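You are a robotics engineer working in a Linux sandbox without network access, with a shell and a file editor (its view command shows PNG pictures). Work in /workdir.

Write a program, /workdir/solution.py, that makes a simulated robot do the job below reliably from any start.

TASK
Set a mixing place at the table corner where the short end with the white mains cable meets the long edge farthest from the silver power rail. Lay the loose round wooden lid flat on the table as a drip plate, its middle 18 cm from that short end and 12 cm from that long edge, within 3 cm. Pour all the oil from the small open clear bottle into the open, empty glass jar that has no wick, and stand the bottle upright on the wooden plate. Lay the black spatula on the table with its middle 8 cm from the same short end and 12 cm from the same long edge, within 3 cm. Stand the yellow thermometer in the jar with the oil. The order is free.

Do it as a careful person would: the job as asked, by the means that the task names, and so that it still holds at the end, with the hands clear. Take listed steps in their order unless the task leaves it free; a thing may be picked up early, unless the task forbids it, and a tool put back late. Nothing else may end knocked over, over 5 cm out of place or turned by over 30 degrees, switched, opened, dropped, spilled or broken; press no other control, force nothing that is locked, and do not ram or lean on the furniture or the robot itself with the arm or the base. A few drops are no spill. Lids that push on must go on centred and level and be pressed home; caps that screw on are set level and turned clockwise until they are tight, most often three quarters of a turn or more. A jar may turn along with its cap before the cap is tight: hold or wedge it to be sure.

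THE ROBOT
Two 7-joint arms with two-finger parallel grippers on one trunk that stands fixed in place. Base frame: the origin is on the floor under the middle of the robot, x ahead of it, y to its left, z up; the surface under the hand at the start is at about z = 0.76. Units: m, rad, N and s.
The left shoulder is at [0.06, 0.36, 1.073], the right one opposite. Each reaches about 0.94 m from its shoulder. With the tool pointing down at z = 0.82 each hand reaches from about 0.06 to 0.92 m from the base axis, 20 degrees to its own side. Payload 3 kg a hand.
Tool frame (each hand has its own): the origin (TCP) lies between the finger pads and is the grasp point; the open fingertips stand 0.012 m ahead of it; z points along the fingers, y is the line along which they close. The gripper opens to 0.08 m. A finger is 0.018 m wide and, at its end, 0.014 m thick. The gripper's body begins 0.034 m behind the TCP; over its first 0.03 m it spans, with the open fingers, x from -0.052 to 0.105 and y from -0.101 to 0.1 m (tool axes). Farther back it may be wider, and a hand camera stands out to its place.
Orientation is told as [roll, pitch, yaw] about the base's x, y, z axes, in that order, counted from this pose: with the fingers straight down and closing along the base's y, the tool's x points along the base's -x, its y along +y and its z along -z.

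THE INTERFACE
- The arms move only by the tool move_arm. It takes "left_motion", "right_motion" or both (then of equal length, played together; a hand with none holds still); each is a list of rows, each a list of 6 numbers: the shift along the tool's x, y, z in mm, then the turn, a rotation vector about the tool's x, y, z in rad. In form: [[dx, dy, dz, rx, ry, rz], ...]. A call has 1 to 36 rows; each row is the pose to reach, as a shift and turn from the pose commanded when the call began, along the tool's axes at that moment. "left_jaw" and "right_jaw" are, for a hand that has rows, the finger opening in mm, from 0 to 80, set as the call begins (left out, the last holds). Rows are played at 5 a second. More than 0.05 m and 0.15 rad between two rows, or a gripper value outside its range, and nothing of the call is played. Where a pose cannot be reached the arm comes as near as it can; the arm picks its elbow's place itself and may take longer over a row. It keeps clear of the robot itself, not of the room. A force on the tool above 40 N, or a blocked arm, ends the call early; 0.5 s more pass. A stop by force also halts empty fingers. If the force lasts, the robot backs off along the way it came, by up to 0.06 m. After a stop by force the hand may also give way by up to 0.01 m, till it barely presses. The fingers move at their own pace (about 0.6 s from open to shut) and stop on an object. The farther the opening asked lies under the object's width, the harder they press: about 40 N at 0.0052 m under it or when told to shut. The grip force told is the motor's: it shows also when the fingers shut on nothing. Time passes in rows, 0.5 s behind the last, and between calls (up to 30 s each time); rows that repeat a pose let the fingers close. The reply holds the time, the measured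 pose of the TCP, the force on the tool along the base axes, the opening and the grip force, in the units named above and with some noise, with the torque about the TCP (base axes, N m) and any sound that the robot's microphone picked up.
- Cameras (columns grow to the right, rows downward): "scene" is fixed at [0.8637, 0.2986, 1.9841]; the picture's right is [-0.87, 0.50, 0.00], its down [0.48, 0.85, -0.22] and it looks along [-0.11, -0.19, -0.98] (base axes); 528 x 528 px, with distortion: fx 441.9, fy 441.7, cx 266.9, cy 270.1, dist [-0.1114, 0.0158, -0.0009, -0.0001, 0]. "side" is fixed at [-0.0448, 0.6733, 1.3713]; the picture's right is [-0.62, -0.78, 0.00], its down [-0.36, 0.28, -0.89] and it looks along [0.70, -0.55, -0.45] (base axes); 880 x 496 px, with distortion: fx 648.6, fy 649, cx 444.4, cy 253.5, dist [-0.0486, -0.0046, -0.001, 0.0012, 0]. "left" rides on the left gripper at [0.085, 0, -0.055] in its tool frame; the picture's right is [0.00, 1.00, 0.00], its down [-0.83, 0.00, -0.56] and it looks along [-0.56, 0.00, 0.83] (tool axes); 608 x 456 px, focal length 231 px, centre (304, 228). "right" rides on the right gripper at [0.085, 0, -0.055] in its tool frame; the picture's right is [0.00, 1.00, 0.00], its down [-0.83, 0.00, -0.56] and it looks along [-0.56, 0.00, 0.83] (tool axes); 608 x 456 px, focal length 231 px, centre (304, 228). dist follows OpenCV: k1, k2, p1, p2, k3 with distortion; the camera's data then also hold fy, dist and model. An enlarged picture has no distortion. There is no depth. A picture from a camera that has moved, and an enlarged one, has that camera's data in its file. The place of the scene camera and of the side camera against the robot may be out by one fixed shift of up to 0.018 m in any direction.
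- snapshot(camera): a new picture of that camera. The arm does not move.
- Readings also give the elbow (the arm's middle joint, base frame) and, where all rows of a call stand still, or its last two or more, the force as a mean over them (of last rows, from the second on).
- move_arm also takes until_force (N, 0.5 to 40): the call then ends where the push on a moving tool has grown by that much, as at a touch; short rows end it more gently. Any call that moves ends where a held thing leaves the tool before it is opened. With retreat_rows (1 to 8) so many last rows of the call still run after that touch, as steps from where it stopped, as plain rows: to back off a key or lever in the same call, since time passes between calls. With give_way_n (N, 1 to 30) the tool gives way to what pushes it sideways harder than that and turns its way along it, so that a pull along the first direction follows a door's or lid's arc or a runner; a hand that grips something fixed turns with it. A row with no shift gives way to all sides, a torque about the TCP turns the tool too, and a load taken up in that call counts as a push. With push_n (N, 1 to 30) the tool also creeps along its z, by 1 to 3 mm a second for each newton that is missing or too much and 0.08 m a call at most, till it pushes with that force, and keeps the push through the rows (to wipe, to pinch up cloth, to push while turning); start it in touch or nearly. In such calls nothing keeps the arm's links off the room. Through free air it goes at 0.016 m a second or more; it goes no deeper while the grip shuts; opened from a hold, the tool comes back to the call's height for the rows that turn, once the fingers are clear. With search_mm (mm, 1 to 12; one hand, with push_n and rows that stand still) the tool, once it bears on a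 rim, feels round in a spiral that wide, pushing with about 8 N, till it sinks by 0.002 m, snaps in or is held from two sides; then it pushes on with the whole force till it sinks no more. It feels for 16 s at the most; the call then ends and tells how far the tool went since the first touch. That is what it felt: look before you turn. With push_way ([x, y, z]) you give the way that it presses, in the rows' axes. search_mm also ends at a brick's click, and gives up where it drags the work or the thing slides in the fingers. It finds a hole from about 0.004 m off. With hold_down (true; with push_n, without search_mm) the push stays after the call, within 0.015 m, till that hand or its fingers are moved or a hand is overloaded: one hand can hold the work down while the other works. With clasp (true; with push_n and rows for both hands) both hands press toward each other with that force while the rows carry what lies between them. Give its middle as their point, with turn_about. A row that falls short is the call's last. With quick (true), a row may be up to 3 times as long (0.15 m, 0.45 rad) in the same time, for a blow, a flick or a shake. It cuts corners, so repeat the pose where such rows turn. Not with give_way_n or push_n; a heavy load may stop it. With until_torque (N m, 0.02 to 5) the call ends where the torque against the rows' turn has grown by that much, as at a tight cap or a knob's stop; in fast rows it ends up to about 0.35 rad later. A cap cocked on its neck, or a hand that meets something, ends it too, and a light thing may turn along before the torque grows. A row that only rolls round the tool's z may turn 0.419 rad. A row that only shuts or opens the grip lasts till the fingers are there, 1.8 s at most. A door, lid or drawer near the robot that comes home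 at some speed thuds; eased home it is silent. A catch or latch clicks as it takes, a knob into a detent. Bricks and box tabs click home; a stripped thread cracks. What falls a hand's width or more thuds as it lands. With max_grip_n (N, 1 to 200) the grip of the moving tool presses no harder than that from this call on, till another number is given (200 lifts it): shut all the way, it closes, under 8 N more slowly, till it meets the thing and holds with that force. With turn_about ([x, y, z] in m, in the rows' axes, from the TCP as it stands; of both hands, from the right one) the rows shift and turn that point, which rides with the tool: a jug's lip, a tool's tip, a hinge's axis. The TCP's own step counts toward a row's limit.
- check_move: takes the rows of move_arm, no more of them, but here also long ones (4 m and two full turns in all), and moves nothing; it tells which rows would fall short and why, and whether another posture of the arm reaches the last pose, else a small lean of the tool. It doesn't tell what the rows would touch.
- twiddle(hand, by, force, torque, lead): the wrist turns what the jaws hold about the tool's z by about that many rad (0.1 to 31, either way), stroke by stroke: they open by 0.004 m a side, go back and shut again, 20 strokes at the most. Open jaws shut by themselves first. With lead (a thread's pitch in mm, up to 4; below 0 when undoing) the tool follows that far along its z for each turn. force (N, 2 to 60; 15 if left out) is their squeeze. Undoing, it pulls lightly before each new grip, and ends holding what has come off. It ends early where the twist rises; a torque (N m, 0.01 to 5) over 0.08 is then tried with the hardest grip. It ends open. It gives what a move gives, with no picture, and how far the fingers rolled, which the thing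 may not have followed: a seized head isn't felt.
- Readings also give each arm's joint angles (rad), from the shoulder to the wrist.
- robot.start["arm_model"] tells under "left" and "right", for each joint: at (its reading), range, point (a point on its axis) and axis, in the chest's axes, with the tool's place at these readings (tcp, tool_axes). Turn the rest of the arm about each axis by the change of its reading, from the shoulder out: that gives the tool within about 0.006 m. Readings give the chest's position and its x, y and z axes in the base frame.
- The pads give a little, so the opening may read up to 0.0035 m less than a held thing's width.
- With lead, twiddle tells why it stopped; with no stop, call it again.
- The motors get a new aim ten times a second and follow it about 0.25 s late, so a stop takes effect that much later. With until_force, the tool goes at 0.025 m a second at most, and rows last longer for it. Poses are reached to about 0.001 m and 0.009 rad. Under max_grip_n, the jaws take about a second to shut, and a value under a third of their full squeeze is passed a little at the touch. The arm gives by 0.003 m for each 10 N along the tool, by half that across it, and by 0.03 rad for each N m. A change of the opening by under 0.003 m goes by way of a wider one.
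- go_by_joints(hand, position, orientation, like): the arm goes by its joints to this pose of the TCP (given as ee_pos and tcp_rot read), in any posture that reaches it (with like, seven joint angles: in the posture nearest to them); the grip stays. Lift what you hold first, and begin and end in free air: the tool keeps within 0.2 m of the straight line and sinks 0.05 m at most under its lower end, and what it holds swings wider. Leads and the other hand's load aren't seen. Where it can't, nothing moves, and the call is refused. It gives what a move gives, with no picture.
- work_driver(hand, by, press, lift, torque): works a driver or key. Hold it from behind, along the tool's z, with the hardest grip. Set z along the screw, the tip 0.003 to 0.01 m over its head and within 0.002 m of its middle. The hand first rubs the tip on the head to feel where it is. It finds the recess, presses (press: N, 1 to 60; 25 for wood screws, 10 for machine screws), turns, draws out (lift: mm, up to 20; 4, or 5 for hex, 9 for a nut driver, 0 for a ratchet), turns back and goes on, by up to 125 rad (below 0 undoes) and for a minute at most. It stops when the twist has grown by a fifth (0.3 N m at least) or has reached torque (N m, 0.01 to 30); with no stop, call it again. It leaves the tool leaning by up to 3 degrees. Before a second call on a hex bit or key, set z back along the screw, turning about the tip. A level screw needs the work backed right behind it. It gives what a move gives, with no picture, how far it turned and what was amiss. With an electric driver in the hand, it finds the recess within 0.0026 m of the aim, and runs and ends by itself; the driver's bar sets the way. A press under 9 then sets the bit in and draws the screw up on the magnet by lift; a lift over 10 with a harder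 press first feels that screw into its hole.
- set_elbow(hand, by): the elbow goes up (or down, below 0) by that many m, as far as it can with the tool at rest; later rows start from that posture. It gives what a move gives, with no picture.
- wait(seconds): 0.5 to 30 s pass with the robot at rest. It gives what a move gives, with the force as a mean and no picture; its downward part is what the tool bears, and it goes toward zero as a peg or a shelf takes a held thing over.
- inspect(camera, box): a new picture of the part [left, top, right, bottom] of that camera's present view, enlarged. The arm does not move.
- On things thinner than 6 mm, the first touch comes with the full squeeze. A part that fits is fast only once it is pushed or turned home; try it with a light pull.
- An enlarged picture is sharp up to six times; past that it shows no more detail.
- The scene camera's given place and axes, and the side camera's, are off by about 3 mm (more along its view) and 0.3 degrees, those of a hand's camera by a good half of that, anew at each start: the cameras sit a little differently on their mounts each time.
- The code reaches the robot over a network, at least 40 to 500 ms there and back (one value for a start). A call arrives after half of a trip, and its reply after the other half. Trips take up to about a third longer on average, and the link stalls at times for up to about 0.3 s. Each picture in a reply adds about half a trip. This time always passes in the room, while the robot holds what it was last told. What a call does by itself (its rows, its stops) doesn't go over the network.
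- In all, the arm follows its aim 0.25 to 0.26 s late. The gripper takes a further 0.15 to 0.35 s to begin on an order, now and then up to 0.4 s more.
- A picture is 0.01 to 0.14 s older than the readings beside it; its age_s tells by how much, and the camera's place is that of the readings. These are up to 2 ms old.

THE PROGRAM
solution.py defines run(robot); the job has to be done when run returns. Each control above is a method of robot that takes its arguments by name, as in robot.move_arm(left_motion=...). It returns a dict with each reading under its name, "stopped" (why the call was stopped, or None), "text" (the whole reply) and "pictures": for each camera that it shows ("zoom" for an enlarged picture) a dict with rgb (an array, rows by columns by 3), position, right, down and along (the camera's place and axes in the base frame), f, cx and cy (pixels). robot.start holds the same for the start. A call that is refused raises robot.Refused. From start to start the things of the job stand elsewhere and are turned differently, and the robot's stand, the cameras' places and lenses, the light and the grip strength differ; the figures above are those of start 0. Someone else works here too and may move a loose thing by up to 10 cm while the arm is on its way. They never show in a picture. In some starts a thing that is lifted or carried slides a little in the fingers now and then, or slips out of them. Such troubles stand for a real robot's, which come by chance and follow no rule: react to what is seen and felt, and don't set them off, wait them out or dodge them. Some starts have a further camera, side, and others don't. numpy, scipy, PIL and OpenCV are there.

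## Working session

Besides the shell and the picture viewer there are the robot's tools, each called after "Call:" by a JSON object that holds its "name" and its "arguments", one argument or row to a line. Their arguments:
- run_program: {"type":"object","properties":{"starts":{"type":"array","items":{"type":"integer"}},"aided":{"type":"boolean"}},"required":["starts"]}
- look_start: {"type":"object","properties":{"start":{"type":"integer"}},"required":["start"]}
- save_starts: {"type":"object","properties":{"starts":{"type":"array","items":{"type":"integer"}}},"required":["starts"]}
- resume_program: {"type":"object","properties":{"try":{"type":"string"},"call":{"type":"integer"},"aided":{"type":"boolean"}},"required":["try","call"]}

Start 0 reads:
t: 0.0
left_ee_pos: [0.4975, 0.1986, 1.1415]
left_tcp_rot: [0.0, 0.0, 0.0]
left_contact_force: [0.1, -0.6, -0.3]
left_wrist_torque: [-0.01, -0.01, -0.01]
left_finger_gap: 0.0799
left_grip_force: 0.1
left_joint angles: [0.169, -0.293, 0.166, 2.201, 0.051, 1.23, 0.311]
left_elbow: [0.044, 0.3486, 1.3989]
right_ee_pos: [0.6147, -0.1753, 1.1239]
right_tcp_rot: [0.0, 0.0, 0.0]
right_contact_force: [0.2, 0.6, 0.6]
right_wrist_torque: [0.0, 0.01, -0.03]
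right_finger_gap: 0.0799
right_grip_force: 0.1
right_joint angles: [0.243, 0.079, 0.082, 1.833, -0.007, 1.23, 0.326]
right_elbow: [0.1626, -0.3275, 1.3842]
chest position: [0.0, -0.0, 1.0731]
chest axes: [[1.0, 0.0002, 0.0], [-0.0002, 1.0, 0.0], [0.0, 0.0, 1.0]]
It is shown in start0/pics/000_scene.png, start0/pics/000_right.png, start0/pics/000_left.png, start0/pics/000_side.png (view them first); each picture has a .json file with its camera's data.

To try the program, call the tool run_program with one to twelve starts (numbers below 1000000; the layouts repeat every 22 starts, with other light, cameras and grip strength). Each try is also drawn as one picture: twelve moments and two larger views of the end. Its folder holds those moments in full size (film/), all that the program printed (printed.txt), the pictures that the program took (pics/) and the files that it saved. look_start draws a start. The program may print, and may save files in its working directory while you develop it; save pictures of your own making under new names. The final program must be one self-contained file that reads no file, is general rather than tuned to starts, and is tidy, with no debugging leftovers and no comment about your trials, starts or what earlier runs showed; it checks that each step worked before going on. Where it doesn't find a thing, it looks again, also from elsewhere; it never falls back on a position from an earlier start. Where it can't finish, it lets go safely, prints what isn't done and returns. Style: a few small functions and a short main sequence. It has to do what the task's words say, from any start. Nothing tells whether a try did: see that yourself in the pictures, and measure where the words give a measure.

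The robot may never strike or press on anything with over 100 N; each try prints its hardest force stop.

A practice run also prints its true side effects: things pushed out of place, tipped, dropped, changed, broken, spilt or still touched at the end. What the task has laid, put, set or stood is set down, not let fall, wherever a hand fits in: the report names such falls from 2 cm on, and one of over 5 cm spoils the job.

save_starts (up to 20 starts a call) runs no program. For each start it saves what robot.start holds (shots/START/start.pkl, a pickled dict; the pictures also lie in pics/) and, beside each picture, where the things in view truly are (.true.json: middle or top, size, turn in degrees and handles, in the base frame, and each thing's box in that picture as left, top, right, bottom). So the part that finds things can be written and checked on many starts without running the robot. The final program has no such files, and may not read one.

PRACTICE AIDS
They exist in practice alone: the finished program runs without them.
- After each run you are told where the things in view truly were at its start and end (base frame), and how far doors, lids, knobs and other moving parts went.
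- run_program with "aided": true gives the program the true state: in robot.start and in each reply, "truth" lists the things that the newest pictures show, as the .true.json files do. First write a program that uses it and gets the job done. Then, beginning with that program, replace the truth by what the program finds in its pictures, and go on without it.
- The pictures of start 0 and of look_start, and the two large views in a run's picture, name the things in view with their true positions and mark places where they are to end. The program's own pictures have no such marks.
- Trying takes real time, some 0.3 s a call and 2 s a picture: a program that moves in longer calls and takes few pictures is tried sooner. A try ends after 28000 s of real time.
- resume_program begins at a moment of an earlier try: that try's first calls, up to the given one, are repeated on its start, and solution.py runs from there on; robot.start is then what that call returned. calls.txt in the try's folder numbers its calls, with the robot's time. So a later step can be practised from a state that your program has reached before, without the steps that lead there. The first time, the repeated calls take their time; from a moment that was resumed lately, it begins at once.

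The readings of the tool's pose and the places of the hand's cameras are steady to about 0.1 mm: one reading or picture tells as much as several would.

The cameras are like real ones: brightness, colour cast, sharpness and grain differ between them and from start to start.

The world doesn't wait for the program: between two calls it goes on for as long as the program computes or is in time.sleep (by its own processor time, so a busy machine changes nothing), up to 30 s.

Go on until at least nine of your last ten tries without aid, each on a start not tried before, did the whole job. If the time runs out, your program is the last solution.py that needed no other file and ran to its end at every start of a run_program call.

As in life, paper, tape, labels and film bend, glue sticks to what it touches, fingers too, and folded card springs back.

```bash
cd /workdir; ls -laR . | head -50; for f in start0/pics/*.json; do echo $f; cat $f; echo; done; nproc; free -g; python3 -c "import sys; print(sys.version)"; pip list 2>/dev/null
```

```text
.:
total 16
drwxr-xr-x  4 agent agent 4096 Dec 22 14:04 .
drwxr-xr-x 22 root  root  4096 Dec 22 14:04 ..
drwxr-xr-x  2 agent agent 4096 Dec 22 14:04 pics
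drwxr-xr-x  3 agent agent 4096 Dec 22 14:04 start0

./pics:
total 8
drwxr-xr-x 2 agent agent 4096 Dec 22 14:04 .
drwxr-xr-x 4 agent agent 4096 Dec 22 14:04 ..

./start0:
total 12
drwxr-xr-x 3 agent agent 4096 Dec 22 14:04 .
drwxr-xr-x 4 agent agent 4096 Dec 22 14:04 ..
drwxr-xr-x 2 agent agent 4096 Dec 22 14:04 pics

./start0/pics:
total 1672
drwxr-xr-x 2 agent agent   4096 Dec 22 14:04 .
drwxr-xr-x 3 agent agent   4096 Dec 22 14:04 ..
-rw-r--r-- 1 agent agent    195 Jan  1  1970 000_left.json
-rw-r--r-- 1 agent agent 372247 Jan  1  1970 000_left.png
-rw-r--r-- 1 agent agent    196 Jan  1  1970 000_right.json
-rw-r--r-- 1 agent agent 390903 Jan  1  1970 000_right.png
-rw-r--r-- 1 agent agent    277 Jan  1  1970 000_scene.json
-rw-r--r-- 1 agent agent 399122 Jan  1  1970 000_scene.png
-rw-r--r-- 1 agent agent    279 Jan  1  1970 000_side.json
-rw-r--r-- 1 agent agent 519304 Jan  1  1970 000_side.png
start0/pics/000_left.json
{"position": [0.4122, 0.1988, 1.1967], "right": [-0.0009, 1.0, 0.0002], "down": [0.8267, 0.0007, 0.5626], "along": [0.5626, 0.0006, -0.8267], "f": 230.9, "cx": 304.0, "cy": 228.0, "age_s": 0.035}
start0/pics/000_right.json
{"position": [0.5289, -0.1753, 1.1792], "right": [-0.0009, 1.0, 0.0001], "down": [0.8266, 0.0007, 0.5627], "along": [0.5627, 0.0006, -0.8266], "f": 230.9, "cx": 304.0, "cy": 228.0, "age_s": 0.045}
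start0/pics/000_scene.json
{"position": [0.8637, 0.2986, 1.9841], "right": [-0.8683, 0.496, 0.0], "down": [0.4841, 0.8475, -0.2175], "along": [-0.1079, -0.1888, -0.9761], "f": 441.9, "cx": 266.9, "cy": 270.1, "fy": 441.7, "dist": [-0.1114, 0.0158, -0.0009, -0.0001, 0], "model": "radial", "age_s": 0.076}
start0/pics/000_side.json
{"position": [-0.0448, 0.6733, 1.3713], "right": [-0.6212, -0.7837, 0.0], "down": [-0.3554, 0.2817, -0.8912], "along": [0.6984, -0.5536, -0.4535], "f": 648.6, "cx": 444.4, "cy": 253.5, "fy": 649.0, "dist": [-0.0486, -0.0046, -0.001, 0.0012, 0], "model": "radial", "age_s": 0.102}
2
               total        used        free      shared  buff/cache   available
Mem:               3           0           3           0           0           3
Swap:              0           0           0
3.13.15 (main, Aug  5 2026, 12:25:43) [GCC 15.3.0]
```

View /workdir/start0/pics/000_scene.png

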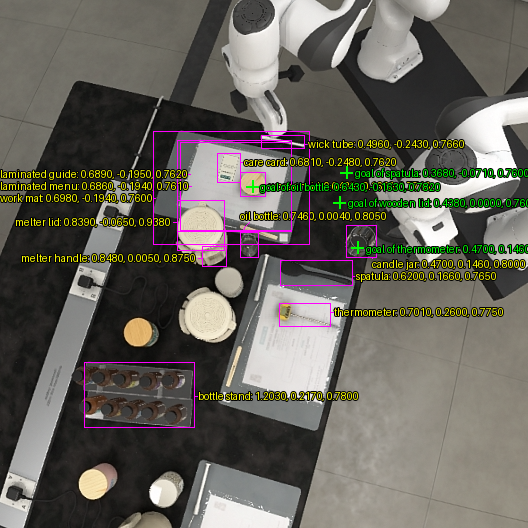

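View /workdir/start0/pics/000_right.png

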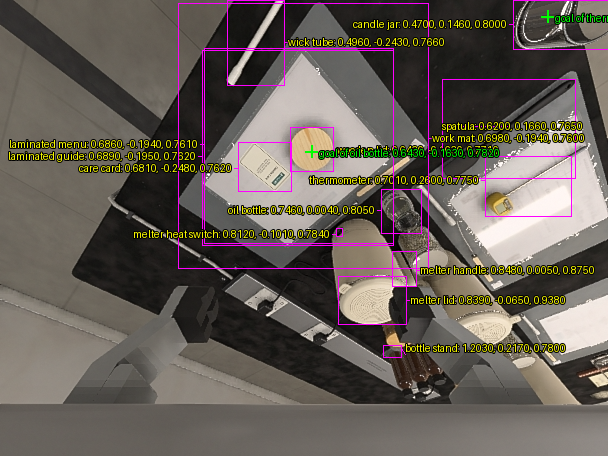

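View /workdir/start0/pics/000_left.png

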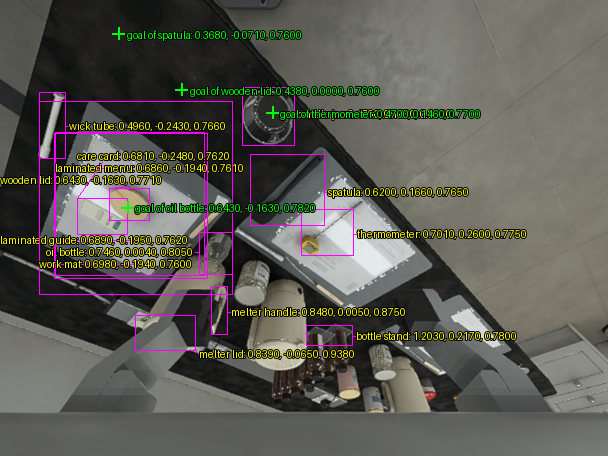

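View /workdir/start0/pics/000_side.png

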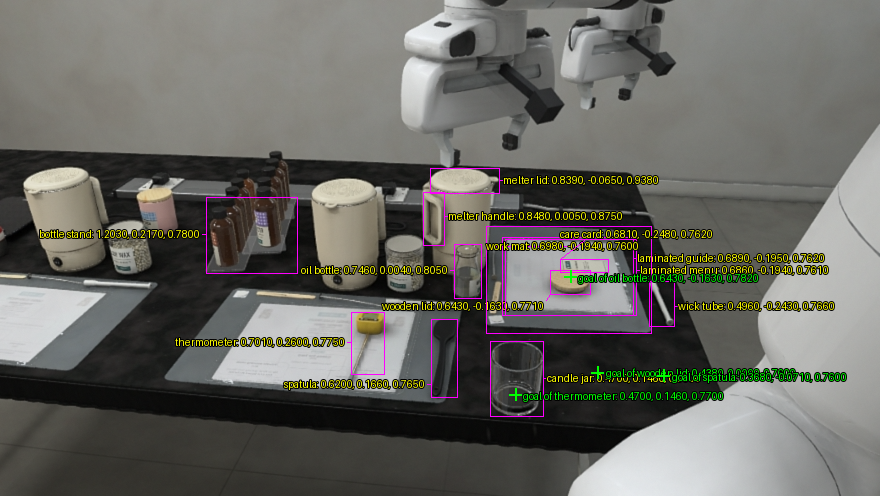

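Call:
{"name": "save_starts", "arguments": {
  "starts": [0,1,2,3,4,5,6,7,8,9,10,11,12,13,14,15,16,17,18,19]
}}

```text
shots/0: start.pkl, pics/000_scene.true.json, pics/000_right.true.json, pics/000_left.true.json, pics/000_side.true.json
shots/1: start.pkl, pics/000_scene.true.json, pics/000_right.true.json, pics/000_left.true.json, pics/000_side.true.json
shots/2: start.pkl, pics/000_scene.true.json, pics/000_right.true.json, pics/000_left.true.json, pics/000_side.true.json
shots/3: start.pkl, pics/000_scene.true.json, pics/000_right.true.json, pics/000_left.true.json, pics/000_side.true.json
shots/4: start.pkl, pics/000_scene.true.json, pics/000_right.true.json, pics/000_left.true.json, pics/000_side.true.json
shots/5: start.pkl, pics/000_scene.true.json, pics/000_right.true.json, pics/000_left.true.json, pics/000_side.true.json
shots/6: start.pkl, pics/000_scene.true.json, pics/000_right.true.json, pics/000_left.true.json, pics/000_side.true.json
shots/7: start.pkl, pics/000_scene.true.json, pics/000_right.true.json, pics/000_left.true.json, pics/000_side.true.json
shots/8: start.pkl, pics/000_scene.true.json, pics/000_right.true.json, pics/000_left.true.json, pics/000_side.true.json
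shots/9: start.pkl, pics/000_scene.true.json, pics/000_right.true.json, pics/000_left.true.json, pics/000_side.true.json
shots/10: start.pkl, pics/000_scene.true.json, pics/000_right.true.json, pics/000_left.true.json, pics/000_side.true.json
shots/11: start.pkl, pics/000_scene.true.json, pics/000_right.true.json, pics/000_left.true.json, pics/000_side.true.json
shots/12: start.pkl, pics/000_scene.true.json, pics/000_right.true.json, pics/000_left.true.json, pics/000_side.true.json
shots/13: start.pkl, pics/000_scene.true.json, pics/000_right.true.json, pics/000_left.true.json, pics/000_side.true.json
shots/14: start.pkl, pics/000_scene.true.json, pics/000_right.true.json, pics/000_left.true.json, pics/000_side.true.json
shots/15: start.pkl, pics/000_scene.true.json, pics/000_right.true.json, pics/000_left.true.json, pics/000_side.true.json
shots/16: start.pkl, pics/000_scene.true.json, pics/000_right.true.json, pics/000_left.true.json, pics/000_side.true.json
shots/17: start.pkl, pics/000_scene.true.json, pics/000_right.true.json, pics/000_left.true.json, pics/000_side.true.json
shots/18: start.pkl, pics/000_scene.true.json, pics/000_right.true.json, pics/000_left.true.json, pics/000_side.true.json
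shots/19: start.pkl, pics/000_scene.true.json, pics/000_right.true.json, pics/000_left.true.json, pics/000_side.true.json
```

```bash
cd /workdir; ls -R shots | head -60; python3 -c "
import numpy, scipy, PIL, cv2
print(numpy.__version__, scipy.__version__, PIL.__version__, cv2.__version__)"; python3 -c "import matplotlib" ; python3 -c "import sklearn"; python3 -c "import torch"; which gcc g++ cc; python3 -c "help('modules')" 2>/dev/null | tail -80
```

```text
shots:
0
1
10
11
12
13
14
15
16
17
18
19
2
3
4
5
6
7
8
9

shots/0:
pics
start.pkl

shots/0/pics:
000_left.json
000_left.png
000_left.true.json
000_right.json
000_right.png
000_right.true.json
000_scene.json
000_scene.png
000_scene.true.json
000_side.json
000_side.png
000_side.true.json

shots/1:
pics
start.pkl

shots/1/pics:
000_left.json
000_left.png
000_left.true.json
000_right.json
000_right.png
000_right.true.json
000_scene.json
000_scene.png
000_scene.true.json
000_side.json
000_side.png
000_side.true.json

shots/10:
pics
2.3.5 1.16.1 12.3.0 4.12.0
__future__          _string             fileinput           resource
__hello__           _strptime           fnmatch             rlcompleter
__phello__          _struct             fractions           robot_link
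_abc                _suggestions        fsspec              runpy
_aix_support        _symtable           ftplib              sched
_android_support    _sysconfig          functools           scipy
_apple_support      _sysconfigdata__linux_x86_64-linux-gnu gc                  secrets
_ast                _testbuffer         genericpath         select
_asyncio            _testcapi           getopt              selectors
_bisect             _testclinic         getpass             shelve
_blake2             _testclinic_limited gettext             shlex
_bz2                _testexternalinspection glfw                shutil
_codecs             _testimportmultiple glob                signal
_codecs_cn          _testinternalcapi   graphlib            site
_codecs_hk          _testlimitedcapi    grp                 smtplib
_codecs_iso2022     _testmultiphase     gzip                socket
_codecs_jp          _testsinglephase    hashlib             socketserver
_codecs_kr          _thread             heapq               sqlite3
_codecs_tw          _threading_local    hmac                sre_compile
_collections        _tokenize           html                sre_constants
_collections_abc    _tracemalloc        http                sre_parse
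_colorize           _typing             idlelib             ssl
_compat_pickle      _uuid               imaplib             stat
_compression        _warnings           importlib           statistics
_contextvars        _weakref            importlib_resources string
_csv                _weakrefset         inspect             stringprep
_ctypes             _xxtestfuzz         io                  struct
_ctypes_test        _zoneinfo           ipaddress           subprocess
_curses             abc                 itertools           symtable
_curses_panel       absl                json                sys
_datetime           antigravity         keyword             sysconfig
_dbm                argparse            linecache           syslog
_decimal            array               locale              tabnanny
_elementtree        ast                 logging             tarfile
_functools          asyncio             lzma                tempfile
_gdbm               atexit              mailbox             termios
_hashlib            base64              marshal             test
_heapq              bdb                 math                textwrap
_imp                binascii            mimetypes           this
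_interpchannels     bisect              mmap                threading
_interpqueues       builtins            modulefinder        time
_interpreters       bz2                 mujoco              timeit
_io                 cProfile            multiprocessing     tkinter
_ios_support        calendar            netrc               token
_json               cmath               ntpath              tokenize
_locale             cmd                 nturl2path          tomllib
_lsprof             code                numbers             trace
_lzma               codecs              numpy               traceback
_markupbase         codeop              opcode              tracemalloc
_md5                collections         operator            tty
_multibytecodec     colorsys            optparse            turtle
_multiprocessing    compileall          os                  turtledemo
_opcode             concurrent          pathlib             types
_opcode_metadata    configparser        pdb                 typing
_operator           contextlib          pickle              typing_extensions
_osx_support        contextvars         pickletools         unicodedata
_pickle             copy                pkgutil             unittest
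_posixshmem         copyreg             platform            urllib
_posixsubprocess    csv                 plistlib            uuid
_py_abc             ctypes              poplib              venv
_pydatetime         curses              posix               warnings
_pydecimal          cv2                 posixpath           wave
_pyio               dataclasses         pprint              weakref
_pylong             datetime            profile             webbrowser
_pyrepl             dbm                 pstats              wsgiref
_queue              decimal             pty                 xml
_random             difflib             pwd                 xmlrpc
_sha1               dis                 py_compile          xxlimited
_sha2               doctest             pyclbr              xxlimited_35
_sha3               email               pydoc               xxsubtype
_signal             encodings           pydoc_data          zipapp
_sitebuiltins       ensurepip           pyexpat             zipfile
_socket             enum                queue               zipimport
_sqlite3            errno               quopri              zipp
_sre                etils               random              zlib
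_ssl                faulthandler        re                  zoneinfo

Enter any module name to get more help.  Or, type "modules spam" to search
for modules whose name or summary contain the string "spam".
Traceback (most recent call last):
  File "<string>", line 1, in <module>
    import matplotlib
ModuleNotFoundError: No module named 'matplotlib'
Traceback (most recent call last):
  File "<string>", line 1, in <module>
    import sklearn
ModuleNotFoundError: No module named 'sklearn'
Traceback (most recent call last):
  File "<string>", line 1, in <module>
    import torch
ModuleNotFoundError: No module named 'torch'
which: no gcc in (/usr/local/sbin:/usr/local/bin:/usr/sbin:/usr/bin:/sbin:/bin)
which: no g++ in (/usr/local/sbin:/usr/local/bin:/usr/sbin:/usr/bin:/sbin:/bin)
which: no cc in (/usr/local/sbin:/usr/local/bin:/usr/sbin:/usr/bin:/sbin:/bin)
```

Call:
{"name": "save_starts", "arguments": {
  "starts": [20,21,22,23,24,25,26,27,28,29,30,31,32,33,34,35,36,37,38,39]
}}

```text
shots/20: start.pkl, pics/000_scene.true.json, pics/000_right.true.json, pics/000_left.true.json, pics/000_side.true.json
shots/21: start.pkl, pics/000_scene.true.json, pics/000_right.true.json, pics/000_left.true.json, pics/000_side.true.json
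shots/22: start.pkl, pics/000_scene.true.json, pics/000_right.true.json, pics/000_left.true.json, pics/000_side.true.json
shots/23: start.pkl, pics/000_scene.true.json, pics/000_right.true.json, pics/000_left.true.json, pics/000_side.true.json
shots/24: start.pkl, pics/000_scene.true.json, pics/000_right.true.json, pics/000_left.true.json, pics/000_side.true.json
shots/25: start.pkl, pics/000_scene.true.json, pics/000_right.true.json, pics/000_left.true.json, pics/000_side.true.json
shots/26: start.pkl, pics/000_scene.true.json, pics/000_right.true.json, pics/000_left.true.json, pics/000_side.true.json
shots/27: start.pkl, pics/000_scene.true.json, pics/000_right.true.json, pics/000_left.true.json, pics/000_side.true.json
shots/28: start.pkl, pics/000_scene.true.json, pics/000_right.true.json, pics/000_left.true.json, pics/000_side.true.json
shots/29: start.pkl, pics/000_scene.true.json, pics/000_right.true.json, pics/000_left.true.json, pics/000_side.true.json
shots/30: start.pkl, pics/000_scene.true.json, pics/000_right.true.json, pics/000_left.true.json, pics/000_side.true.json
shots/31: start.pkl, pics/000_scene.true.json, pics/000_right.true.json, pics/000_left.true.json, pics/000_side.true.json
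shots/32: start.pkl, pics/000_scene.true.json, pics/000_right.true.json, pics/000_left.true.json, pics/000_side.true.json
shots/33: start.pkl, pics/000_scene.true.json, pics/000_right.true.json, pics/000_left.true.json, pics/000_side.true.json
shots/34: start.pkl, pics/000_scene.true.json, pics/000_right.true.json, pics/000_left.true.json, pics/000_side.true.json
shots/35: start.pkl, pics/000_scene.true.json, pics/000_right.true.json, pics/000_left.true.json, pics/000_side.true.json
shots/36: start.pkl, pics/000_scene.true.json, pics/000_right.true.json, pics/000_left.true.json, pics/000_side.true.json
shots/37: start.pkl, pics/000_scene.true.json, pics/000_right.true.json, pics/000_left.true.json, pics/000_side.true.json
shots/38: start.pkl, pics/000_scene.true.json, pics/000_right.true.json, pics/000_left.true.json, pics/000_side.true.json
shots/39: start.pkl, pics/000_scene.true.json, pics/000_right.true.json, pics/000_left.true.json, pics/000_side.true.json
```

```bash
cd /workdir; python3 -c "
import json,pickle
for c in ['scene','side']:
    d=json.load(open(f'shots/0/pics/000_{c}.true.json'))
    print(c,type(d))
    for x in (d if isinstance(d,list) else d.items()): print(x)
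s=pickle.load(open('shots/0/start.pkl','rb'))
for k,v in s.items():
    if k=='pictures':
        for kk,vv in v.items(): print(kk,{a:(b if a!='rgb' else b.shape) for a,b in vv.items()})
    else: print(k,repr(v))
"
```

```text
scene <class 'dict'>
('time_s', 0.0)
('things', [{'name': 'wooden lid', 'centre': [0.643, -0.163, 0.771], 'size': [0.074, 0.074, 0.017], 'yaw': -135.0, 'tilt': 0, 'foot_top_z': [0.762, 0.779], 'box': [240, 172, 265, 196]}, {'name': 'class table', 'top': [1.167, 0.417, 0.76], 'size': [1.92, 0.639], 'yaw': -135.0}, {'name': 'oil bottle', 'centre': [0.746, 0.004, 0.805], 'size': [0.049, 0.049, 0.091], 'yaw': -43.0, 'tilt': 0, 'foot_top_z': [0.76, 0.851], 'box': [240, 232, 258, 257]}, {'name': 'candle jar', 'centre': [0.47, 0.146, 0.8], 'size': [0.072, 0.072, 0.079], 'yaw': 145.0, 'tilt': 0, 'foot_top_z': [0.76, 0.839], 'box': [346, 225, 376, 257]}, {'name': 'spatula', 'centre': [0.62, 0.166, 0.765], 'size': [0.207, 0.04, 0.01], 'yaw': -45.0, 'tilt': 4, 'foot_top_z': [0.759, 0.772], 'box': [280, 260, 352, 285]}, {'name': 'thermometer', 'centre': [0.701, 0.26, 0.775], 'size': [0.046, 0.026, 0.166], 'yaw': -135.0, 'tilt': 90, 'foot_top_z': [0.762, 0.788], 'box': [279, 303, 330, 326]}, {'name': 'jar', 'top': [0.47, 0.146, 0.77], 'size': [0.048, 0.048], 'yaw': 145.0}, {'name': 'bottle stand', 'centre': [1.203, 0.217, 0.78], 'size': [0.29, 0.151, 0.04], 'yaw': 147.0, 'tilt': 0, 'foot_top_z': [0.76, 0.8], 'box': [84, 362, 194, 427]}, {'name': 'melter lid', 'centre': [0.839, -0.065, 0.938], 'size': [0.129, 0.115, 0.017], 'yaw': -127.0, 'tilt': 0, 'foot_top_z': [0.93, 0.946], 'box': [177, 200, 224, 250]}, {'name': 'laminated menu', 'centre': [0.686, -0.194, 0.761], 'size': [0.29, 0.227, 0.001], 'yaw': -43.0, 'tilt': 0, 'foot_top_z': [0.761, 0.762], 'box': [180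, 142, 291, 230]}, {'name': 'laminated guide', 'centre': [0.689, -0.195, 0.762], 'size': [0.292, 0.229, 0.001], 'yaw': -44.0, 'tilt': 0, 'foot_top_z': [0.762, 0.762], 'box': [177, 140, 291, 231]}, {'name': 'work mat', 'centre': [0.698, -0.194, 0.76], 'size': [0.41, 0.276, 0.001], 'yaw': -43.0, 'tilt': 0, 'foot_top_z': [0.76, 0.761], 'box': [153, 131, 309, 244]}, {'name': 'care card', 'centre': [0.681, -0.248, 0.762], 'size': [0.051, 0.089, 0.0], 'yaw': -43.0, 'tilt': 0, 'foot_top_z': [0.762, 0.763], 'box': [217, 153, 240, 182]}, {'name': 'wick tube', 'centre': [0.496, -0.243, 0.766], 'size': [0.013, 0.011, 0.134], 'yaw': -132.0, 'tilt': 90, 'foot_top_z': [0.76, 0.771], 'box': [261, 135, 304, 148]}, {'name': 'melter handle', 'centre': [0.848, 0.005, 0.875], 'handles': [[0.822, 0.004, 0.874]], 'moves': 'turns', 'axis': [0.0, 0.0, -1.0], 'pivot': [0.867, 0.004, 0.76], 'now': 0.0, 'shut_open': [0.0, 132.0], 'box': [202, 246, 226, 266]}, {'name': 'melter heat switch', 'centre': [0.812, -0.101, 0.784], 'handles': [[0.81, -0.104, 0.784]], 'moves': 'turns', 'axis': [0.0, 0.0, 1.0], 'pivot': [0.813, -0.1, 0.784], 'now': -0.0, 'shut_open': [0.0, 14.0]}])
side <class 'dict'>
('time_s', 0.0)
('things', [{'name': 'wooden lid', 'centre': [0.643, -0.163, 0.771], 'size': [0.074, 0.074, 0.017], 'yaw': -135.0, 'tilt': 0, 'foot_top_z': [0.762, 0.779], 'box': [550, 270, 590, 294]}, {'name': 'class table', 'top': [1.167, 0.417, 0.76], 'size': [1.92, 0.639], 'yaw': -135.0}, {'name': 'oil bottle', 'centre': [0.746, 0.004, 0.805], 'size': [0.049, 0.049, 0.091], 'yaw': -43.0, 'tilt': 0, 'foot_top_z': [0.76, 0.851], 'box': [454, 244, 481, 298]}, {'name': 'candle jar', 'centre': [0.47, 0.146, 0.8], 'size': [0.072, 0.072, 0.079], 'yaw': 145.0, 'tilt': 0, 'foot_top_z': [0.76, 0.839], 'box': [490, 341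, 543, 416]}, {'name': 'spatula', 'centre': [0.62, 0.166, 0.765], 'size': [0.207, 0.04, 0.01], 'yaw': -45.0, 'tilt': 4, 'foot_top_z': [0.759, 0.772], 'box': [431, 319, 457, 397]}, {'name': 'thermometer', 'centre': [0.701, 0.26, 0.775], 'size': [0.046, 0.026, 0.166], 'yaw': -135.0, 'tilt': 90, 'foot_top_z': [0.762, 0.788], 'box': [351, 312, 384, 374]}, {'name': 'jar', 'top': [0.47, 0.146, 0.77], 'size': [0.048, 0.048], 'yaw': 145.0}, {'name': 'bottle stand', 'centre': [1.203, 0.217, 0.78], 'size': [0.29, 0.151, 0.04], 'yaw': 147.0, 'tilt': 0, 'foot_top_z': [0.76, 0.8], 'box': [206, 197, 297, 273]}, {'name': 'melter lid', 'centre': [0.839, -0.065, 0.938], 'size': [0.129, 0.115, 0.017], 'yaw': -127.0, 'tilt': 0, 'foot_top_z': [0.93, 0.946], 'box': [430, 168, 499, 193]}, {'name': 'laminated menu', 'centre': [0.686, -0.194, 0.761], 'size': [0.29, 0.227, 0.001], 'yaw': -43.0, 'tilt': 0, 'foot_top_z': [0.761, 0.762], 'box': [505, 239, 636, 315]}, {'name': 'laminated guide', 'centre': [0.689, -0.195, 0.762], 'size': [0.292, 0.229, 0.001], 'yaw': -44.0, 'tilt': 0, 'foot_top_z': [0.762, 0.762], 'box': [502, 237, 633, 315]}, {'name': 'work mat', 'centre': [0.698, -0.194, 0.76], 'size': [0.41, 0.276, 0.001], 'yaw': -43.0, 'tilt': 0, 'foot_top_z': [0.76, 0.761], 'box': [486, 226, 651, 333]}, {'name': 'care card', 'centre': [0.681, -0.248, 0.762], 'size': [0.051, 0.089, 0.0], 'yaw': -43.0, 'tilt': 0, 'foot_top_z': [0.762, 0.763], 'box': [560, 259, 608, 272]}, {'name': 'wick tube', 'centre': [0.496, -0.243, 0.766], 'size': [0.013, 0.011, 0.134], 'yaw': -132.0, 'tilt': 90, 'foot_top_z': [0.76, 0.771], 'box': [649, 281, 674, 326]}, {'name': 'melter handle', 'centre': [0.848, 0.005, 0.875], 'handles': [[0.822, 0.004, 0.874]], 'moves': 'turns', 'axis': [0.0, 0.0, -1.0], 'pivot': [0.867, 0.004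, 0.76], 'now': 0.0, 'shut_open': [0.0, 132.0], 'box': [423, 192, 444, 245]}, {'name': 'melter heat switch', 'centre': [0.812, -0.101, 0.784], 'handles': [[0.81, -0.104, 0.784]], 'moves': 'turns', 'axis': [0.0, 0.0, 1.0], 'pivot': [0.813, -0.1, 0.784], 'now': -0.0, 'shut_open': [0.0, 14.0]}])
stopped None
text 't: 0.0\nleft_ee_pos: [0.4975, 0.1986, 1.1415]\nleft_tcp_rot: [0.0, 0.0, 0.0]\nleft_contact_force: [0.1, -0.6, -0.3]\nleft_wrist_torque: [-0.01, -0.01, -0.01]\nleft_finger_gap: 0.0799\nleft_grip_force: 0.1\nleft_joint angles: [0.169, -0.293, 0.166, 2.201, 0.051, 1.23, 0.311]\nleft_elbow: [0.044, 0.3486, 1.3989]\nright_ee_pos: [0.6147, -0.1753, 1.1239]\nright_tcp_rot: [0.0, 0.0, 0.0]\nright_contact_force: [0.2, 0.6, 0.6]\nright_wrist_torque: [0.0, 0.01, -0.03]\nright_finger_gap: 0.0799\nright_grip_force: 0.1\nright_joint angles: [0.243, 0.079, 0.082, 1.833, -0.007, 1.23, 0.326]\nright_elbow: [0.1626, -0.3275, 1.3842]\nchest position: [0.0, -0.0, 1.0731]\nchest axes: [[1.0, 0.0002, 0.0], [-0.0002, 1.0, 0.0], [0.0, 0.0, 1.0]]'
t 0.0
left_ee_pos [0.4975, 0.1986, 1.1415]
left_tcp_rot [0.0, 0.0, 0.0]
left_contact_force [0.1, -0.6, -0.3]
left_wrist_torque [-0.01, -0.01, -0.01]
left_finger_gap 0.0799
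left_grip_force 0.1
left_joint angles [0.169, -0.293, 0.166, 2.201, 0.051, 1.23, 0.311]
left_elbow [0.044, 0.3486, 1.3989]
right_ee_pos [0.6147, -0.1753, 1.1239]
right_tcp_rot [0.0, 0.0, 0.0]
right_contact_force [0.2, 0.6, 0.6]
right_wrist_torque [0.0, 0.01, -0.03]
right_finger_gap 0.0799
right_grip_force 0.1
right_joint angles [0.243, 0.079, 0.082, 1.833, -0.007, 1.23, 0.326]
right_elbow [0.1626, -0.3275, 1.3842]
chest position [0.0, -0.0, 1.0731]
chest axes [[1.0, 0.0002, 0.0], [-0.0002, 1.0, 0.0], [0.0, 0.0, 1.0]]
scene {'position': array([0.8637, 0.2986, 1.9841]), 'right': array([-0.8683,  0.496 ,  0.    ]), 'down': array([ 0.4841,  0.8475, -0.2175]), 'along': array([-0.1079, -0.1888, -0.9761]), 'f': 441.9, 'cx': 266.9, 'cy': 270.1, 'fy': 441.7, 'dist': array([-1.114e-01,  1.580e-02, -9.000e-04, -1.000e-04,  0.000e+00]), 'model': 'radial', 'age_s': 0.076, 'rgb': (528, 528, 3)}
right {'position': array([ 0.5289, -0.1753,  1.1792]), 'right': array([-9.e-04,  1.e+00,  1.e-04]), 'down': array([8.266e-01, 7.000e-04, 5.627e-01]), 'along': array([ 5.627e-01,  6.000e-04, -8.266e-01]), 'f': 230.9, 'cx': 304.0, 'cy': 228.0, 'age_s': 0.045, 'rgb': (456, 608, 3)}
left {'position': array([0.4122, 0.1988, 1.1967]), 'right': array([-9.e-04,  1.e+00,  2.e-04]), 'down': array([8.267e-01, 7.000e-04, 5.626e-01]), 'along': array([ 5.626e-01,  6.000e-04, -8.267e-01]), 'f': 230.9, 'cx': 304.0, 'cy': 228.0, 'age_s': 0.035, 'rgb': (456, 608, 3)}
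side {'position': array([-0.0448,  0.6733,  1.3713]), 'right': array([-0.6212, -0.7837,  0.    ]), 'down': array([-0.3554,  0.2817, -0.8912]), 'along': array([ 0.6984, -0.5536, -0.4535]), 'f': 648.6, 'cx': 444.4, 'cy': 253.5, 'fy': 649.0, 'dist': array([-0.0486, -0.0046, -0.001 ,  0.0012,  0.    ]), 'model': 'radial', 'age_s': 0.102, 'rgb': (496, 880, 3)}
arm_model {'left': {'at': [0.1686, -0.29374, 0.1665, 2.20173, 0.05096, 1.23028, 0.31137], 'range': [[-2.86234, 2.86234], [-1.72788, 1.72788], [-2.86234, 2.86234], [0.10472, 3.03687], [-2.86234, 2.86234], [-0.57596, 3.12414], [-3.64774, 2.07694]], 'point': [[0.06, 0.36, 0.0], [0.06, 0.36, 0.0], [-0.0302, 0.3754, 0.3025], [0.0443, 0.3488, 0.326], [0.4137, 0.2256, 0.2754], [0.4137, 0.2256, 0.2754], [0.4975, 0.1986, 0.1684]], 'axis': [[0.0, 0.0, -1.0], [0.1679, 0.9858, 0.0], [0.2855, -0.0486, -0.9572], [0.322, 0.9455, 0.048], [-0.8973, 0.2886, 0.334], [0.3062, 0.952, 0.0], [0.0, 0.0, 1.0]], 'slides': [False, False, False, False, False, False, False], 'tcp': [0.4975, 0.1986, 0.0684], 'tool_axes': [[-1.0, -0.0002, 0.0], [-0.0002, 1.0, 0.0], [0.0, 0.0, -1.0]]}, 'right': {'at': [0.24208, 0.07854, 0.08255, 1.83294, -0.00698, 1.23011, 0.32638], 'range': [[-2.86234, 2.86234], [-1.72788, 1.72788], [-2.86234, 2.86234], [0.10472, 3.03687], [-2.86234, 2.86234], [-0.57596, 3.12414], [-3.64774, 2.07694]], 'point': [[0.06, -0.36, 0.0], [0.06, -0.36, 0.0], [0.0841, -0.3541, 0.315], [0.162, -0.3278, 0.3086], [0.5311, -0.2034, 0.2581], [0.5311, -0.2034, 0.2581], [0.6145, -0.1752, 0.1511]], 'axis': [[0.0, 0.0, 1.0], [-0.2396, 0.9709, 0.0], [0.0762, 0.0188, 0.9969], [-0.3186, 0.9479, 0.0065], [0.8928, 0.3023, -0.334], [-0.3208, 0.9472, 0.0], [0.0001, 0.0, -1.0]], 'slides': [False, False, False, False, False, False, False], 'tcp': [0.6145, -0.1752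, 0.0511], 'tool_axes': [[-1.0, -0.0002, -0.0001], [-0.0002, 1.0, 0.0], [0.0001, 0.0, -1.0]]}}
```

```bash
cd /workdir; mkdir -p tools view; cat > tools/lib.py <<'E'
import json,pickle,numpy as np,cv2,glob,os
def start(i): return pickle.load(open(f'/workdir/shots/{i}/start.pkl','rb'))
def truth(i):
    T={}
    for f in glob.glob(f'/workdir/shots/{i}/pics/*.true.json'):
        for t in json.load(open(f))['things']: T[t['name']]=t
    return T
def sheet(ims,cols,path,labels=None):
    h=max(i.shape[0] for i in ims); w=max(i.shape[1] for i in ims)
    rows=(len(ims)+cols-1)//cols
    S=np.zeros((rows*h,cols*w,3),np.uint8)
    for k,im in enumerate(ims):
        if im.ndim==2: im=np.dstack([im]*3)
        im=np.ascontiguousarray(im).copy()
        if labels: cv2.putText(im,str(labels[k]),(4,16),cv2.FONT_HERSHEY_SIMPLEX,0.55,(255,255,0),2)
        S[k//cols*h:k//cols*h+im.shape[0],k%cols*w:k%cols*w+im.shape[1]]=im
    cv2.imwrite(path,S[...,::-1])
E
python3 - <<'E'
import sys; sys.path.insert(0,'tools')
from lib import *
for i in range(40):
    T=truth(i); s=start(i)
    print(i,list(s['pictures']), 'table',T['class table']['top'],T['class table']['yaw'],T['class table']['size'])
    print('    ',*[f"{n}:{T[n]['centre']} {T[n]['yaw']}" if n in T else n+':NONE' for n in ['wooden lid','oil bottle','candle jar','spatula','thermometer']])
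names=set()
for i in range(40): names|=set(truth(i))
print(names)
sheet([start(i)['pictures']['scene']['rgb'] for i in range(12)],4,'view/a.png',list(range(12)))
sheet([start(i)['pictures']['scene']['rgb'] for i in range(12,24)],4,'view/b.png',list(range(12,24)))
E
```

```text
0 ['scene', 'right', 'left', 'side'] table [1.167, 0.417, 0.76] -135.0 [1.92, 0.639]
     wooden lid:[0.643, -0.163, 0.771] -135.0 oil bottle:[0.746, 0.004, 0.805] -43.0 candle jar:[0.47, 0.146, 0.8] 145.0 spatula:[0.62, 0.166, 0.765] -45.0 thermometer:[0.701, 0.26, 0.775] -135.0
1 ['scene', 'right', 'left', 'side'] table [1.238, 0.417, 0.76] -135.0 [1.92, 0.639]
     wooden lid:[0.714, -0.162, 0.771] -135.0 oil bottle:[0.817, 0.004, 0.805] -43.0 candle jar:[0.592, 0.053, 0.8] -36.0 spatula:[0.691, 0.172, 0.765] -45.0 thermometer:[0.772, 0.26, 0.775] -135.0
2 ['scene', 'right', 'left', 'side'] table [1.202, 0.381, 0.76] -135.0 [1.92, 0.639]
     wooden lid:[0.679, -0.198, 0.771] -135.0 oil bottle:[0.781, -0.031, 0.805] -43.0 candle jar:[0.54, 0.132, 0.8] 63.0 spatula:[0.671, 0.139, 0.765] -45.0 thermometer:[0.737, 0.225, 0.775] -135.0
3 ['scene', 'right', 'left', 'side'] table [1.132, 0.382, 0.76] -135.0 [1.92, 0.639]
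     wooden lid:[0.608, -0.198, 0.771] -135.0 oil bottle:[0.53, 0.073, 0.805] 114.0 candle jar:[0.459, 0.127, 0.8] -123.0 spatula:[0.588, 0.124, 0.765] -45.0 thermometer:[0.666, 0.225, 0.775] -135.0
4 ['scene', 'right', 'left', 'side'] table [1.167, 0.417, 0.76] -135.0 [1.92, 0.639]
     wooden lid:[0.643, -0.163, 0.771] -135.0 oil bottle:[0.746, 0.004, 0.805] -43.0 candle jar:[0.482, 0.154, 0.8] -11.0 spatula:[0.606, 0.196, 0.765] -45.0 thermometer:[0.701, 0.26, 0.775] -135.0
5 ['scene', 'right', 'left', 'side'] table [1.167, 0.417, 0.76] -135.0 [1.92, 0.639]
     wooden lid:[0.643, -0.163, 0.771] -135.0 oil bottle:[0.746, 0.004, 0.805] -43.0 candle jar:[0.503, 0.149, 0.8] -98.0 spatula:[0.617, 0.171, 0.765] -45.0 thermometer:[0.701, 0.26, 0.775] -135.0
6 ['scene', 'right', 'left', 'side'] table [1.167, 0.346, 0.76] -135.0 [1.92, 0.639]
     wooden lid:[0.644, -0.233, 0.771] -135.0 oil bottle:[0.592, 0.022, 0.805] 71.0 candle jar:[0.506, 0.079, 0.8] -42.0 spatula:[0.621, 0.095, 0.765] -45.0 thermometer:[0.702, 0.19, 0.775] -135.0
7 ['scene', 'right', 'left', 'side'] table [1.167, 0.417, 0.76] -135.0 [1.92, 0.639]
     wooden lid:[0.643, -0.163, 0.771] -135.0 oil bottle:[0.746, 0.004, 0.805] -43.0 candle jar:[0.514, 0.103, 0.8] -4.0 spatula:[0.637, 0.166, 0.765] -45.0 thermometer:[0.701, 0.26, 0.775] -135.0
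8 ['scene', 'right', 'left', 'side'] table [1.167, 0.417, 0.76] -135.0 [1.92, 0.639]
     wooden lid:[0.643, -0.163, 0.771] -135.0 oil bottle:[0.746, 0.004, 0.805] -43.0 candle jar:[0.616, 0.08, 0.8] 41.0 spatula:[0.637, 0.166, 0.765] -45.0 thermometer:[0.701, 0.26, 0.775] -135.0
9 ['scene', 'right', 'left', 'side'] table [1.238, 0.417, 0.76] -135.0 [1.92, 0.639]
     wooden lid:[0.714, -0.163, 0.771] -135.0 oil bottle:[0.829, 0.012, 0.805] 142.0 candle jar:[0.565, 0.173, 0.8] -105.0 spatula:[0.708, 0.166, 0.765] -45.0 thermometer:[0.772, 0.26, 0.775] -135.0
10 ['scene', 'right', 'left', 'side'] table [1.167, 0.417, 0.76] -135.0 [1.92, 0.639]
     wooden lid:[0.643, -0.163, 0.771] -135.0 oil bottle:[0.746, 0.004, 0.805] -43.0 candle jar:[0.559, 0.111, 0.8] 60.0 spatula:[0.605, 0.201, 0.765] -45.0 thermometer:[0.701, 0.26, 0.775] -135.0
11 ['scene', 'right', 'left', 'side'] table [1.202, 0.452, 0.76] -135.0 [1.92, 0.639]
     wooden lid:[0.679, -0.127, 0.771] -135.0 oil bottle:[0.781, 0.039, 0.805] -43.0 candle jar:[0.547, 0.144, 0.8] 177.0 spatula:[0.67, 0.194, 0.765] -45.0 thermometer:[0.737, 0.296, 0.775] -135.0
12 ['scene', 'right', 'left', 'side'] table [1.132, 0.381, 0.76] -135.0 [1.92, 0.639]
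     wooden lid:[0.608, -0.198, 0.771] -135.0 oil bottle:[0.711, -0.031, 0.805] -43.0 candle jar:[0.501, 0.088, 0.8] 116.0 spatula:[0.593, 0.117, 0.765] -45.0 thermometer:[0.666, 0.225, 0.775] -135.0
13 ['scene', 'right', 'left', 'side'] table [1.132, 0.381, 0.76] -135.0 [1.92, 0.639]
     wooden lid:[0.608, -0.198, 0.771] -135.0 oil bottle:[0.711, -0.031, 0.805] -43.0 candle jar:[0.573, 0.044, 0.8] -125.0 spatula:[0.602, 0.131, 0.765] -45.0 thermometer:[0.666, 0.225, 0.775] -135.0
14 ['scene', 'right', 'left', 'side'] table [1.132, 0.382, 0.76] -135.0 [1.92, 0.639]
     wooden lid:[0.608, -0.198, 0.771] -135.0 oil bottle:[0.711, -0.031, 0.805] -43.0 candle jar:[0.468, 0.11, 0.8] -82.0 spatula:[0.568, 0.149, 0.765] -45.0 thermometer:[0.666, 0.225, 0.775] -135.0
15 ['scene', 'right', 'left', 'side'] table [1.132, 0.382, 0.76] -135.0 [1.92, 0.639]
     wooden lid:[0.608, -0.198, 0.771] -135.0 oil bottle:[0.711, -0.031, 0.805] -43.0 candle jar:[0.467, 0.103, 0.8] -180.0 spatula:[0.587, 0.154, 0.765] -45.0 thermometer:[0.666, 0.225, 0.775] -135.0
16 ['scene', 'right', 'left', 'side'] table [1.167, 0.417, 0.76] -135.0 [1.92, 0.639]
     wooden lid:[0.643, -0.163, 0.771] -135.0 oil bottle:[0.746, 0.004, 0.805] -43.0 candle jar:[0.518, 0.146, 0.8] 67.0 spatula:[0.628, 0.178, 0.765] -45.0 thermometer:[0.702, 0.26, 0.775] -135.0
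17 ['scene', 'right', 'left', 'side'] table [1.202, 0.452, 0.76] -135.0 [1.92, 0.639]
     wooden lid:[0.679, -0.127, 0.771] -135.0 oil bottle:[0.606, 0.072, 0.805] 176.0 candle jar:[0.531, 0.216, 0.8] 47.0 spatula:[0.672, 0.201, 0.765] -45.0 thermometer:[0.737, 0.296, 0.775] -135.0
18 ['scene', 'right', 'left', 'side'] table [1.167, 0.417, 0.76] -135.0 [1.92, 0.639]
     wooden lid:[0.643, -0.163, 0.771] -135.0 oil bottle:[0.746, 0.004, 0.805] -43.0 candle jar:[0.501, 0.107, 0.8] 74.0 spatula:[0.605, 0.188, 0.765] -45.0 thermometer:[0.702, 0.26, 0.775] -135.0
19 ['scene', 'right', 'left', 'side'] table [0.78, 0.67, 0.76] -90.0 [1.92, 0.639]
     wooden lid:[0.82, -0.11, 0.771] -90.0 oil bottle:[0.775, 0.08, 0.805] 2.0 candle jar:[0.508, 0.006, 0.8] -157.0 spatula:[0.573, 0.129, 0.765] 0.0 thermometer:[0.562, 0.23, 0.775] -90.0
20 ['scene', 'right', 'left', 'side'] table [1.202, 0.452, 0.76] -135.0 [1.92, 0.639]
     wooden lid:[0.679, -0.127, 0.771] -135.0 oil bottle:[0.556, 0.06, 0.805] -33.0 candle jar:[0.511, 0.146, 0.8] 107.0 spatula:[0.673, 0.201, 0.765] -45.0 thermometer:[0.737, 0.295, 0.775] -135.0
21 ['scene', 'right', 'left', 'side'] table [1.167, 0.417, 0.76] -135.0 [1.92, 0.639]
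     wooden lid:[0.643, -0.163, 0.771] -135.0 oil bottle:[0.746, 0.004, 0.805] -43.0 candle jar:[0.503, 0.156, 0.8] -23.0 spatula:[0.606, 0.187, 0.765] -45.0 thermometer:[0.702, 0.26, 0.775] -135.0
22 ['scene', 'right', 'left', 'side'] table [1.167, 0.417, 0.76] -135.0 [1.92, 0.639]
     wooden lid:[0.643, -0.163, 0.771] -135.0 oil bottle:[0.746, 0.004, 0.805] -43.0 candle jar:[0.47, 0.146, 0.8] 145.0 spatula:[0.62, 0.166, 0.765] -45.0 thermometer:[0.701, 0.26, 0.775] -135.0
23 ['scene', 'right', 'left', 'side'] table [1.238, 0.417, 0.76] -135.0 [1.92, 0.639]
     wooden lid:[0.714, -0.162, 0.771] -135.0 oil bottle:[0.817, 0.004, 0.805] -43.0 candle jar:[0.592, 0.053, 0.8] -36.0 spatula:[0.691, 0.172, 0.765] -45.0 thermometer:[0.772, 0.26, 0.775] -135.0
24 ['scene', 'right', 'left', 'side'] table [1.202, 0.381, 0.76] -135.0 [1.92, 0.639]
     wooden lid:[0.679, -0.198, 0.771] -135.0 oil bottle:[0.781, -0.031, 0.805] -43.0 candle jar:[0.54, 0.132, 0.8] 63.0 spatula:[0.671, 0.139, 0.765] -45.0 thermometer:[0.737, 0.225, 0.775] -135.0
25 ['scene', 'right', 'left', 'side'] table [1.132, 0.381, 0.76] -135.0 [1.92, 0.639]
     wooden lid:[0.608, -0.198, 0.771] -135.0 oil bottle:[0.53, 0.073, 0.805] 114.0 candle jar:[0.459, 0.127, 0.8] -123.0 spatula:[0.588, 0.124, 0.765] -45.0 thermometer:[0.666, 0.225, 0.775] -135.0
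26 ['scene', 'right', 'left', 'side'] table [1.167, 0.417, 0.76] -135.0 [1.92, 0.639]
     wooden lid:[0.643, -0.163, 0.771] -135.0 oil bottle:[0.746, 0.004, 0.805] -43.0 candle jar:[0.482, 0.154, 0.8] -11.0 spatula:[0.606, 0.196, 0.765] -45.0 thermometer:[0.701, 0.26, 0.775] -135.0
27 ['scene', 'right', 'left', 'side'] table [1.167, 0.417, 0.76] -135.0 [1.92, 0.639]
     wooden lid:[0.643, -0.163, 0.771] -135.0 oil bottle:[0.746, 0.004, 0.805] -43.0 candle jar:[0.503, 0.149, 0.8] -98.0 spatula:[0.617, 0.171, 0.765] -45.0 thermometer:[0.701, 0.26, 0.775] -135.0
28 ['scene', 'right', 'left', 'side'] table [1.167, 0.346, 0.76] -135.0 [1.92, 0.639]
     wooden lid:[0.643, -0.233, 0.771] -135.0 oil bottle:[0.592, 0.022, 0.805] 71.0 candle jar:[0.506, 0.079, 0.8] -42.0 spatula:[0.621, 0.095, 0.765] -45.0 thermometer:[0.702, 0.189, 0.775] -135.0
29 ['scene', 'right', 'left', 'side'] table [1.167, 0.417, 0.76] -135.0 [1.92, 0.639]
     wooden lid:[0.643, -0.163, 0.771] -135.0 oil bottle:[0.746, 0.004, 0.805] -43.0 candle jar:[0.514, 0.103, 0.8] -4.0 spatula:[0.637, 0.166, 0.765] -45.0 thermometer:[0.701, 0.26, 0.775] -135.0
30 ['scene', 'right', 'left', 'side'] table [1.167, 0.417, 0.76] -135.0 [1.92, 0.639]
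     wooden lid:[0.643, -0.163, 0.771] -135.0 oil bottle:[0.746, 0.004, 0.805] -43.0 candle jar:[0.616, 0.08, 0.8] 41.0 spatula:[0.637, 0.166, 0.765] -45.0 thermometer:[0.701, 0.26, 0.775] -135.0
31 ['scene', 'right', 'left', 'side'] table [1.238, 0.417, 0.76] -135.0 [1.92, 0.639]
     wooden lid:[0.714, -0.163, 0.771] -135.0 oil bottle:[0.829, 0.012, 0.805] 142.0 candle jar:[0.565, 0.173, 0.8] -105.0 spatula:[0.708, 0.166, 0.765] -45.0 thermometer:[0.772, 0.26, 0.775] -135.0
32 ['scene', 'right', 'left', 'side'] table [1.167, 0.417, 0.76] -135.0 [1.92, 0.639]
     wooden lid:[0.643, -0.163, 0.771] -135.0 oil bottle:[0.746, 0.004, 0.805] -43.0 candle jar:[0.559, 0.111, 0.8] 60.0 spatula:[0.605, 0.201, 0.765] -45.0 thermometer:[0.701, 0.26, 0.775] -135.0
33 ['scene', 'right', 'left', 'side'] table [1.202, 0.452, 0.76] -135.0 [1.92, 0.639]
     wooden lid:[0.679, -0.127, 0.771] -135.0 oil bottle:[0.781, 0.039, 0.805] -43.0 candle jar:[0.547, 0.144, 0.8] 177.0 spatula:[0.67, 0.194, 0.765] -45.0 thermometer:[0.737, 0.295, 0.775] -135.0
34 ['scene', 'right', 'left', 'side'] table [1.132, 0.382, 0.76] -135.0 [1.92, 0.639]
     wooden lid:[0.608, -0.198, 0.771] -135.0 oil bottle:[0.711, -0.031, 0.805] -43.0 candle jar:[0.501, 0.088, 0.8] 116.0 spatula:[0.593, 0.117, 0.765] -45.0 thermometer:[0.666, 0.225, 0.775] -135.0
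35 ['scene', 'right', 'left', 'side'] table [1.132, 0.382, 0.76] -135.0 [1.92, 0.639]
     wooden lid:[0.608, -0.198, 0.771] -135.0 oil bottle:[0.711, -0.031, 0.805] -43.0 candle jar:[0.573, 0.044, 0.8] -125.0 spatula:[0.602, 0.131, 0.765] -45.0 thermometer:[0.666, 0.225, 0.775] -135.0
36 ['scene', 'right', 'left', 'side'] table [1.132, 0.382, 0.76] -135.0 [1.92, 0.639]
     wooden lid:[0.608, -0.198, 0.771] -135.0 oil bottle:[0.711, -0.031, 0.805] -43.0 candle jar:[0.468, 0.11, 0.8] -82.0 spatula:[0.568, 0.149, 0.765] -45.0 thermometer:[0.666, 0.225, 0.775] -135.0
37 ['scene', 'right', 'left', 'side'] table [1.132, 0.381, 0.76] -135.0 [1.92, 0.639]
     wooden lid:[0.608, -0.198, 0.771] -135.0 oil bottle:[0.711, -0.031, 0.805] -43.0 candle jar:[0.467, 0.103, 0.8] -180.0 spatula:[0.587, 0.154, 0.765] -45.0 thermometer:[0.666, 0.225, 0.775] -135.0
38 ['scene', 'right', 'left', 'side'] table [1.167, 0.417, 0.76] -135.0 [1.92, 0.639]
     wooden lid:[0.643, -0.163, 0.771] -135.0 oil bottle:[0.746, 0.004, 0.805] -43.0 candle jar:[0.518, 0.146, 0.8] 67.0 spatula:[0.628, 0.178, 0.765] -45.0 thermometer:[0.702, 0.26, 0.775] -135.0
39 ['scene', 'right', 'left', 'side'] table [1.202, 0.452, 0.76] -135.0 [1.92, 0.639]
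     wooden lid:[0.679, -0.127, 0.771] -135.0 oil bottle:[0.606, 0.072, 0.805] 176.0 candle jar:[0.531, 0.216, 0.8] 47.0 spatula:[0.672, 0.201, 0.765] -45.0 thermometer:[0.737, 0.296, 0.775] -135.0
{'melter lid', 'oil bottle', 'candle jar', 'probe cap', 'thermometer', 'wax melter', 'spatula', 'laminated menu', 'wick tube', 'class table', 'wick holder', 'bottle stand', 'melter heat switch', 'jar', 'wooden lid', 'laminated guide', 'work mat', 'sticker backing', 'melter handle', 'care card', 'wick sticker', 'screw lid'}
```

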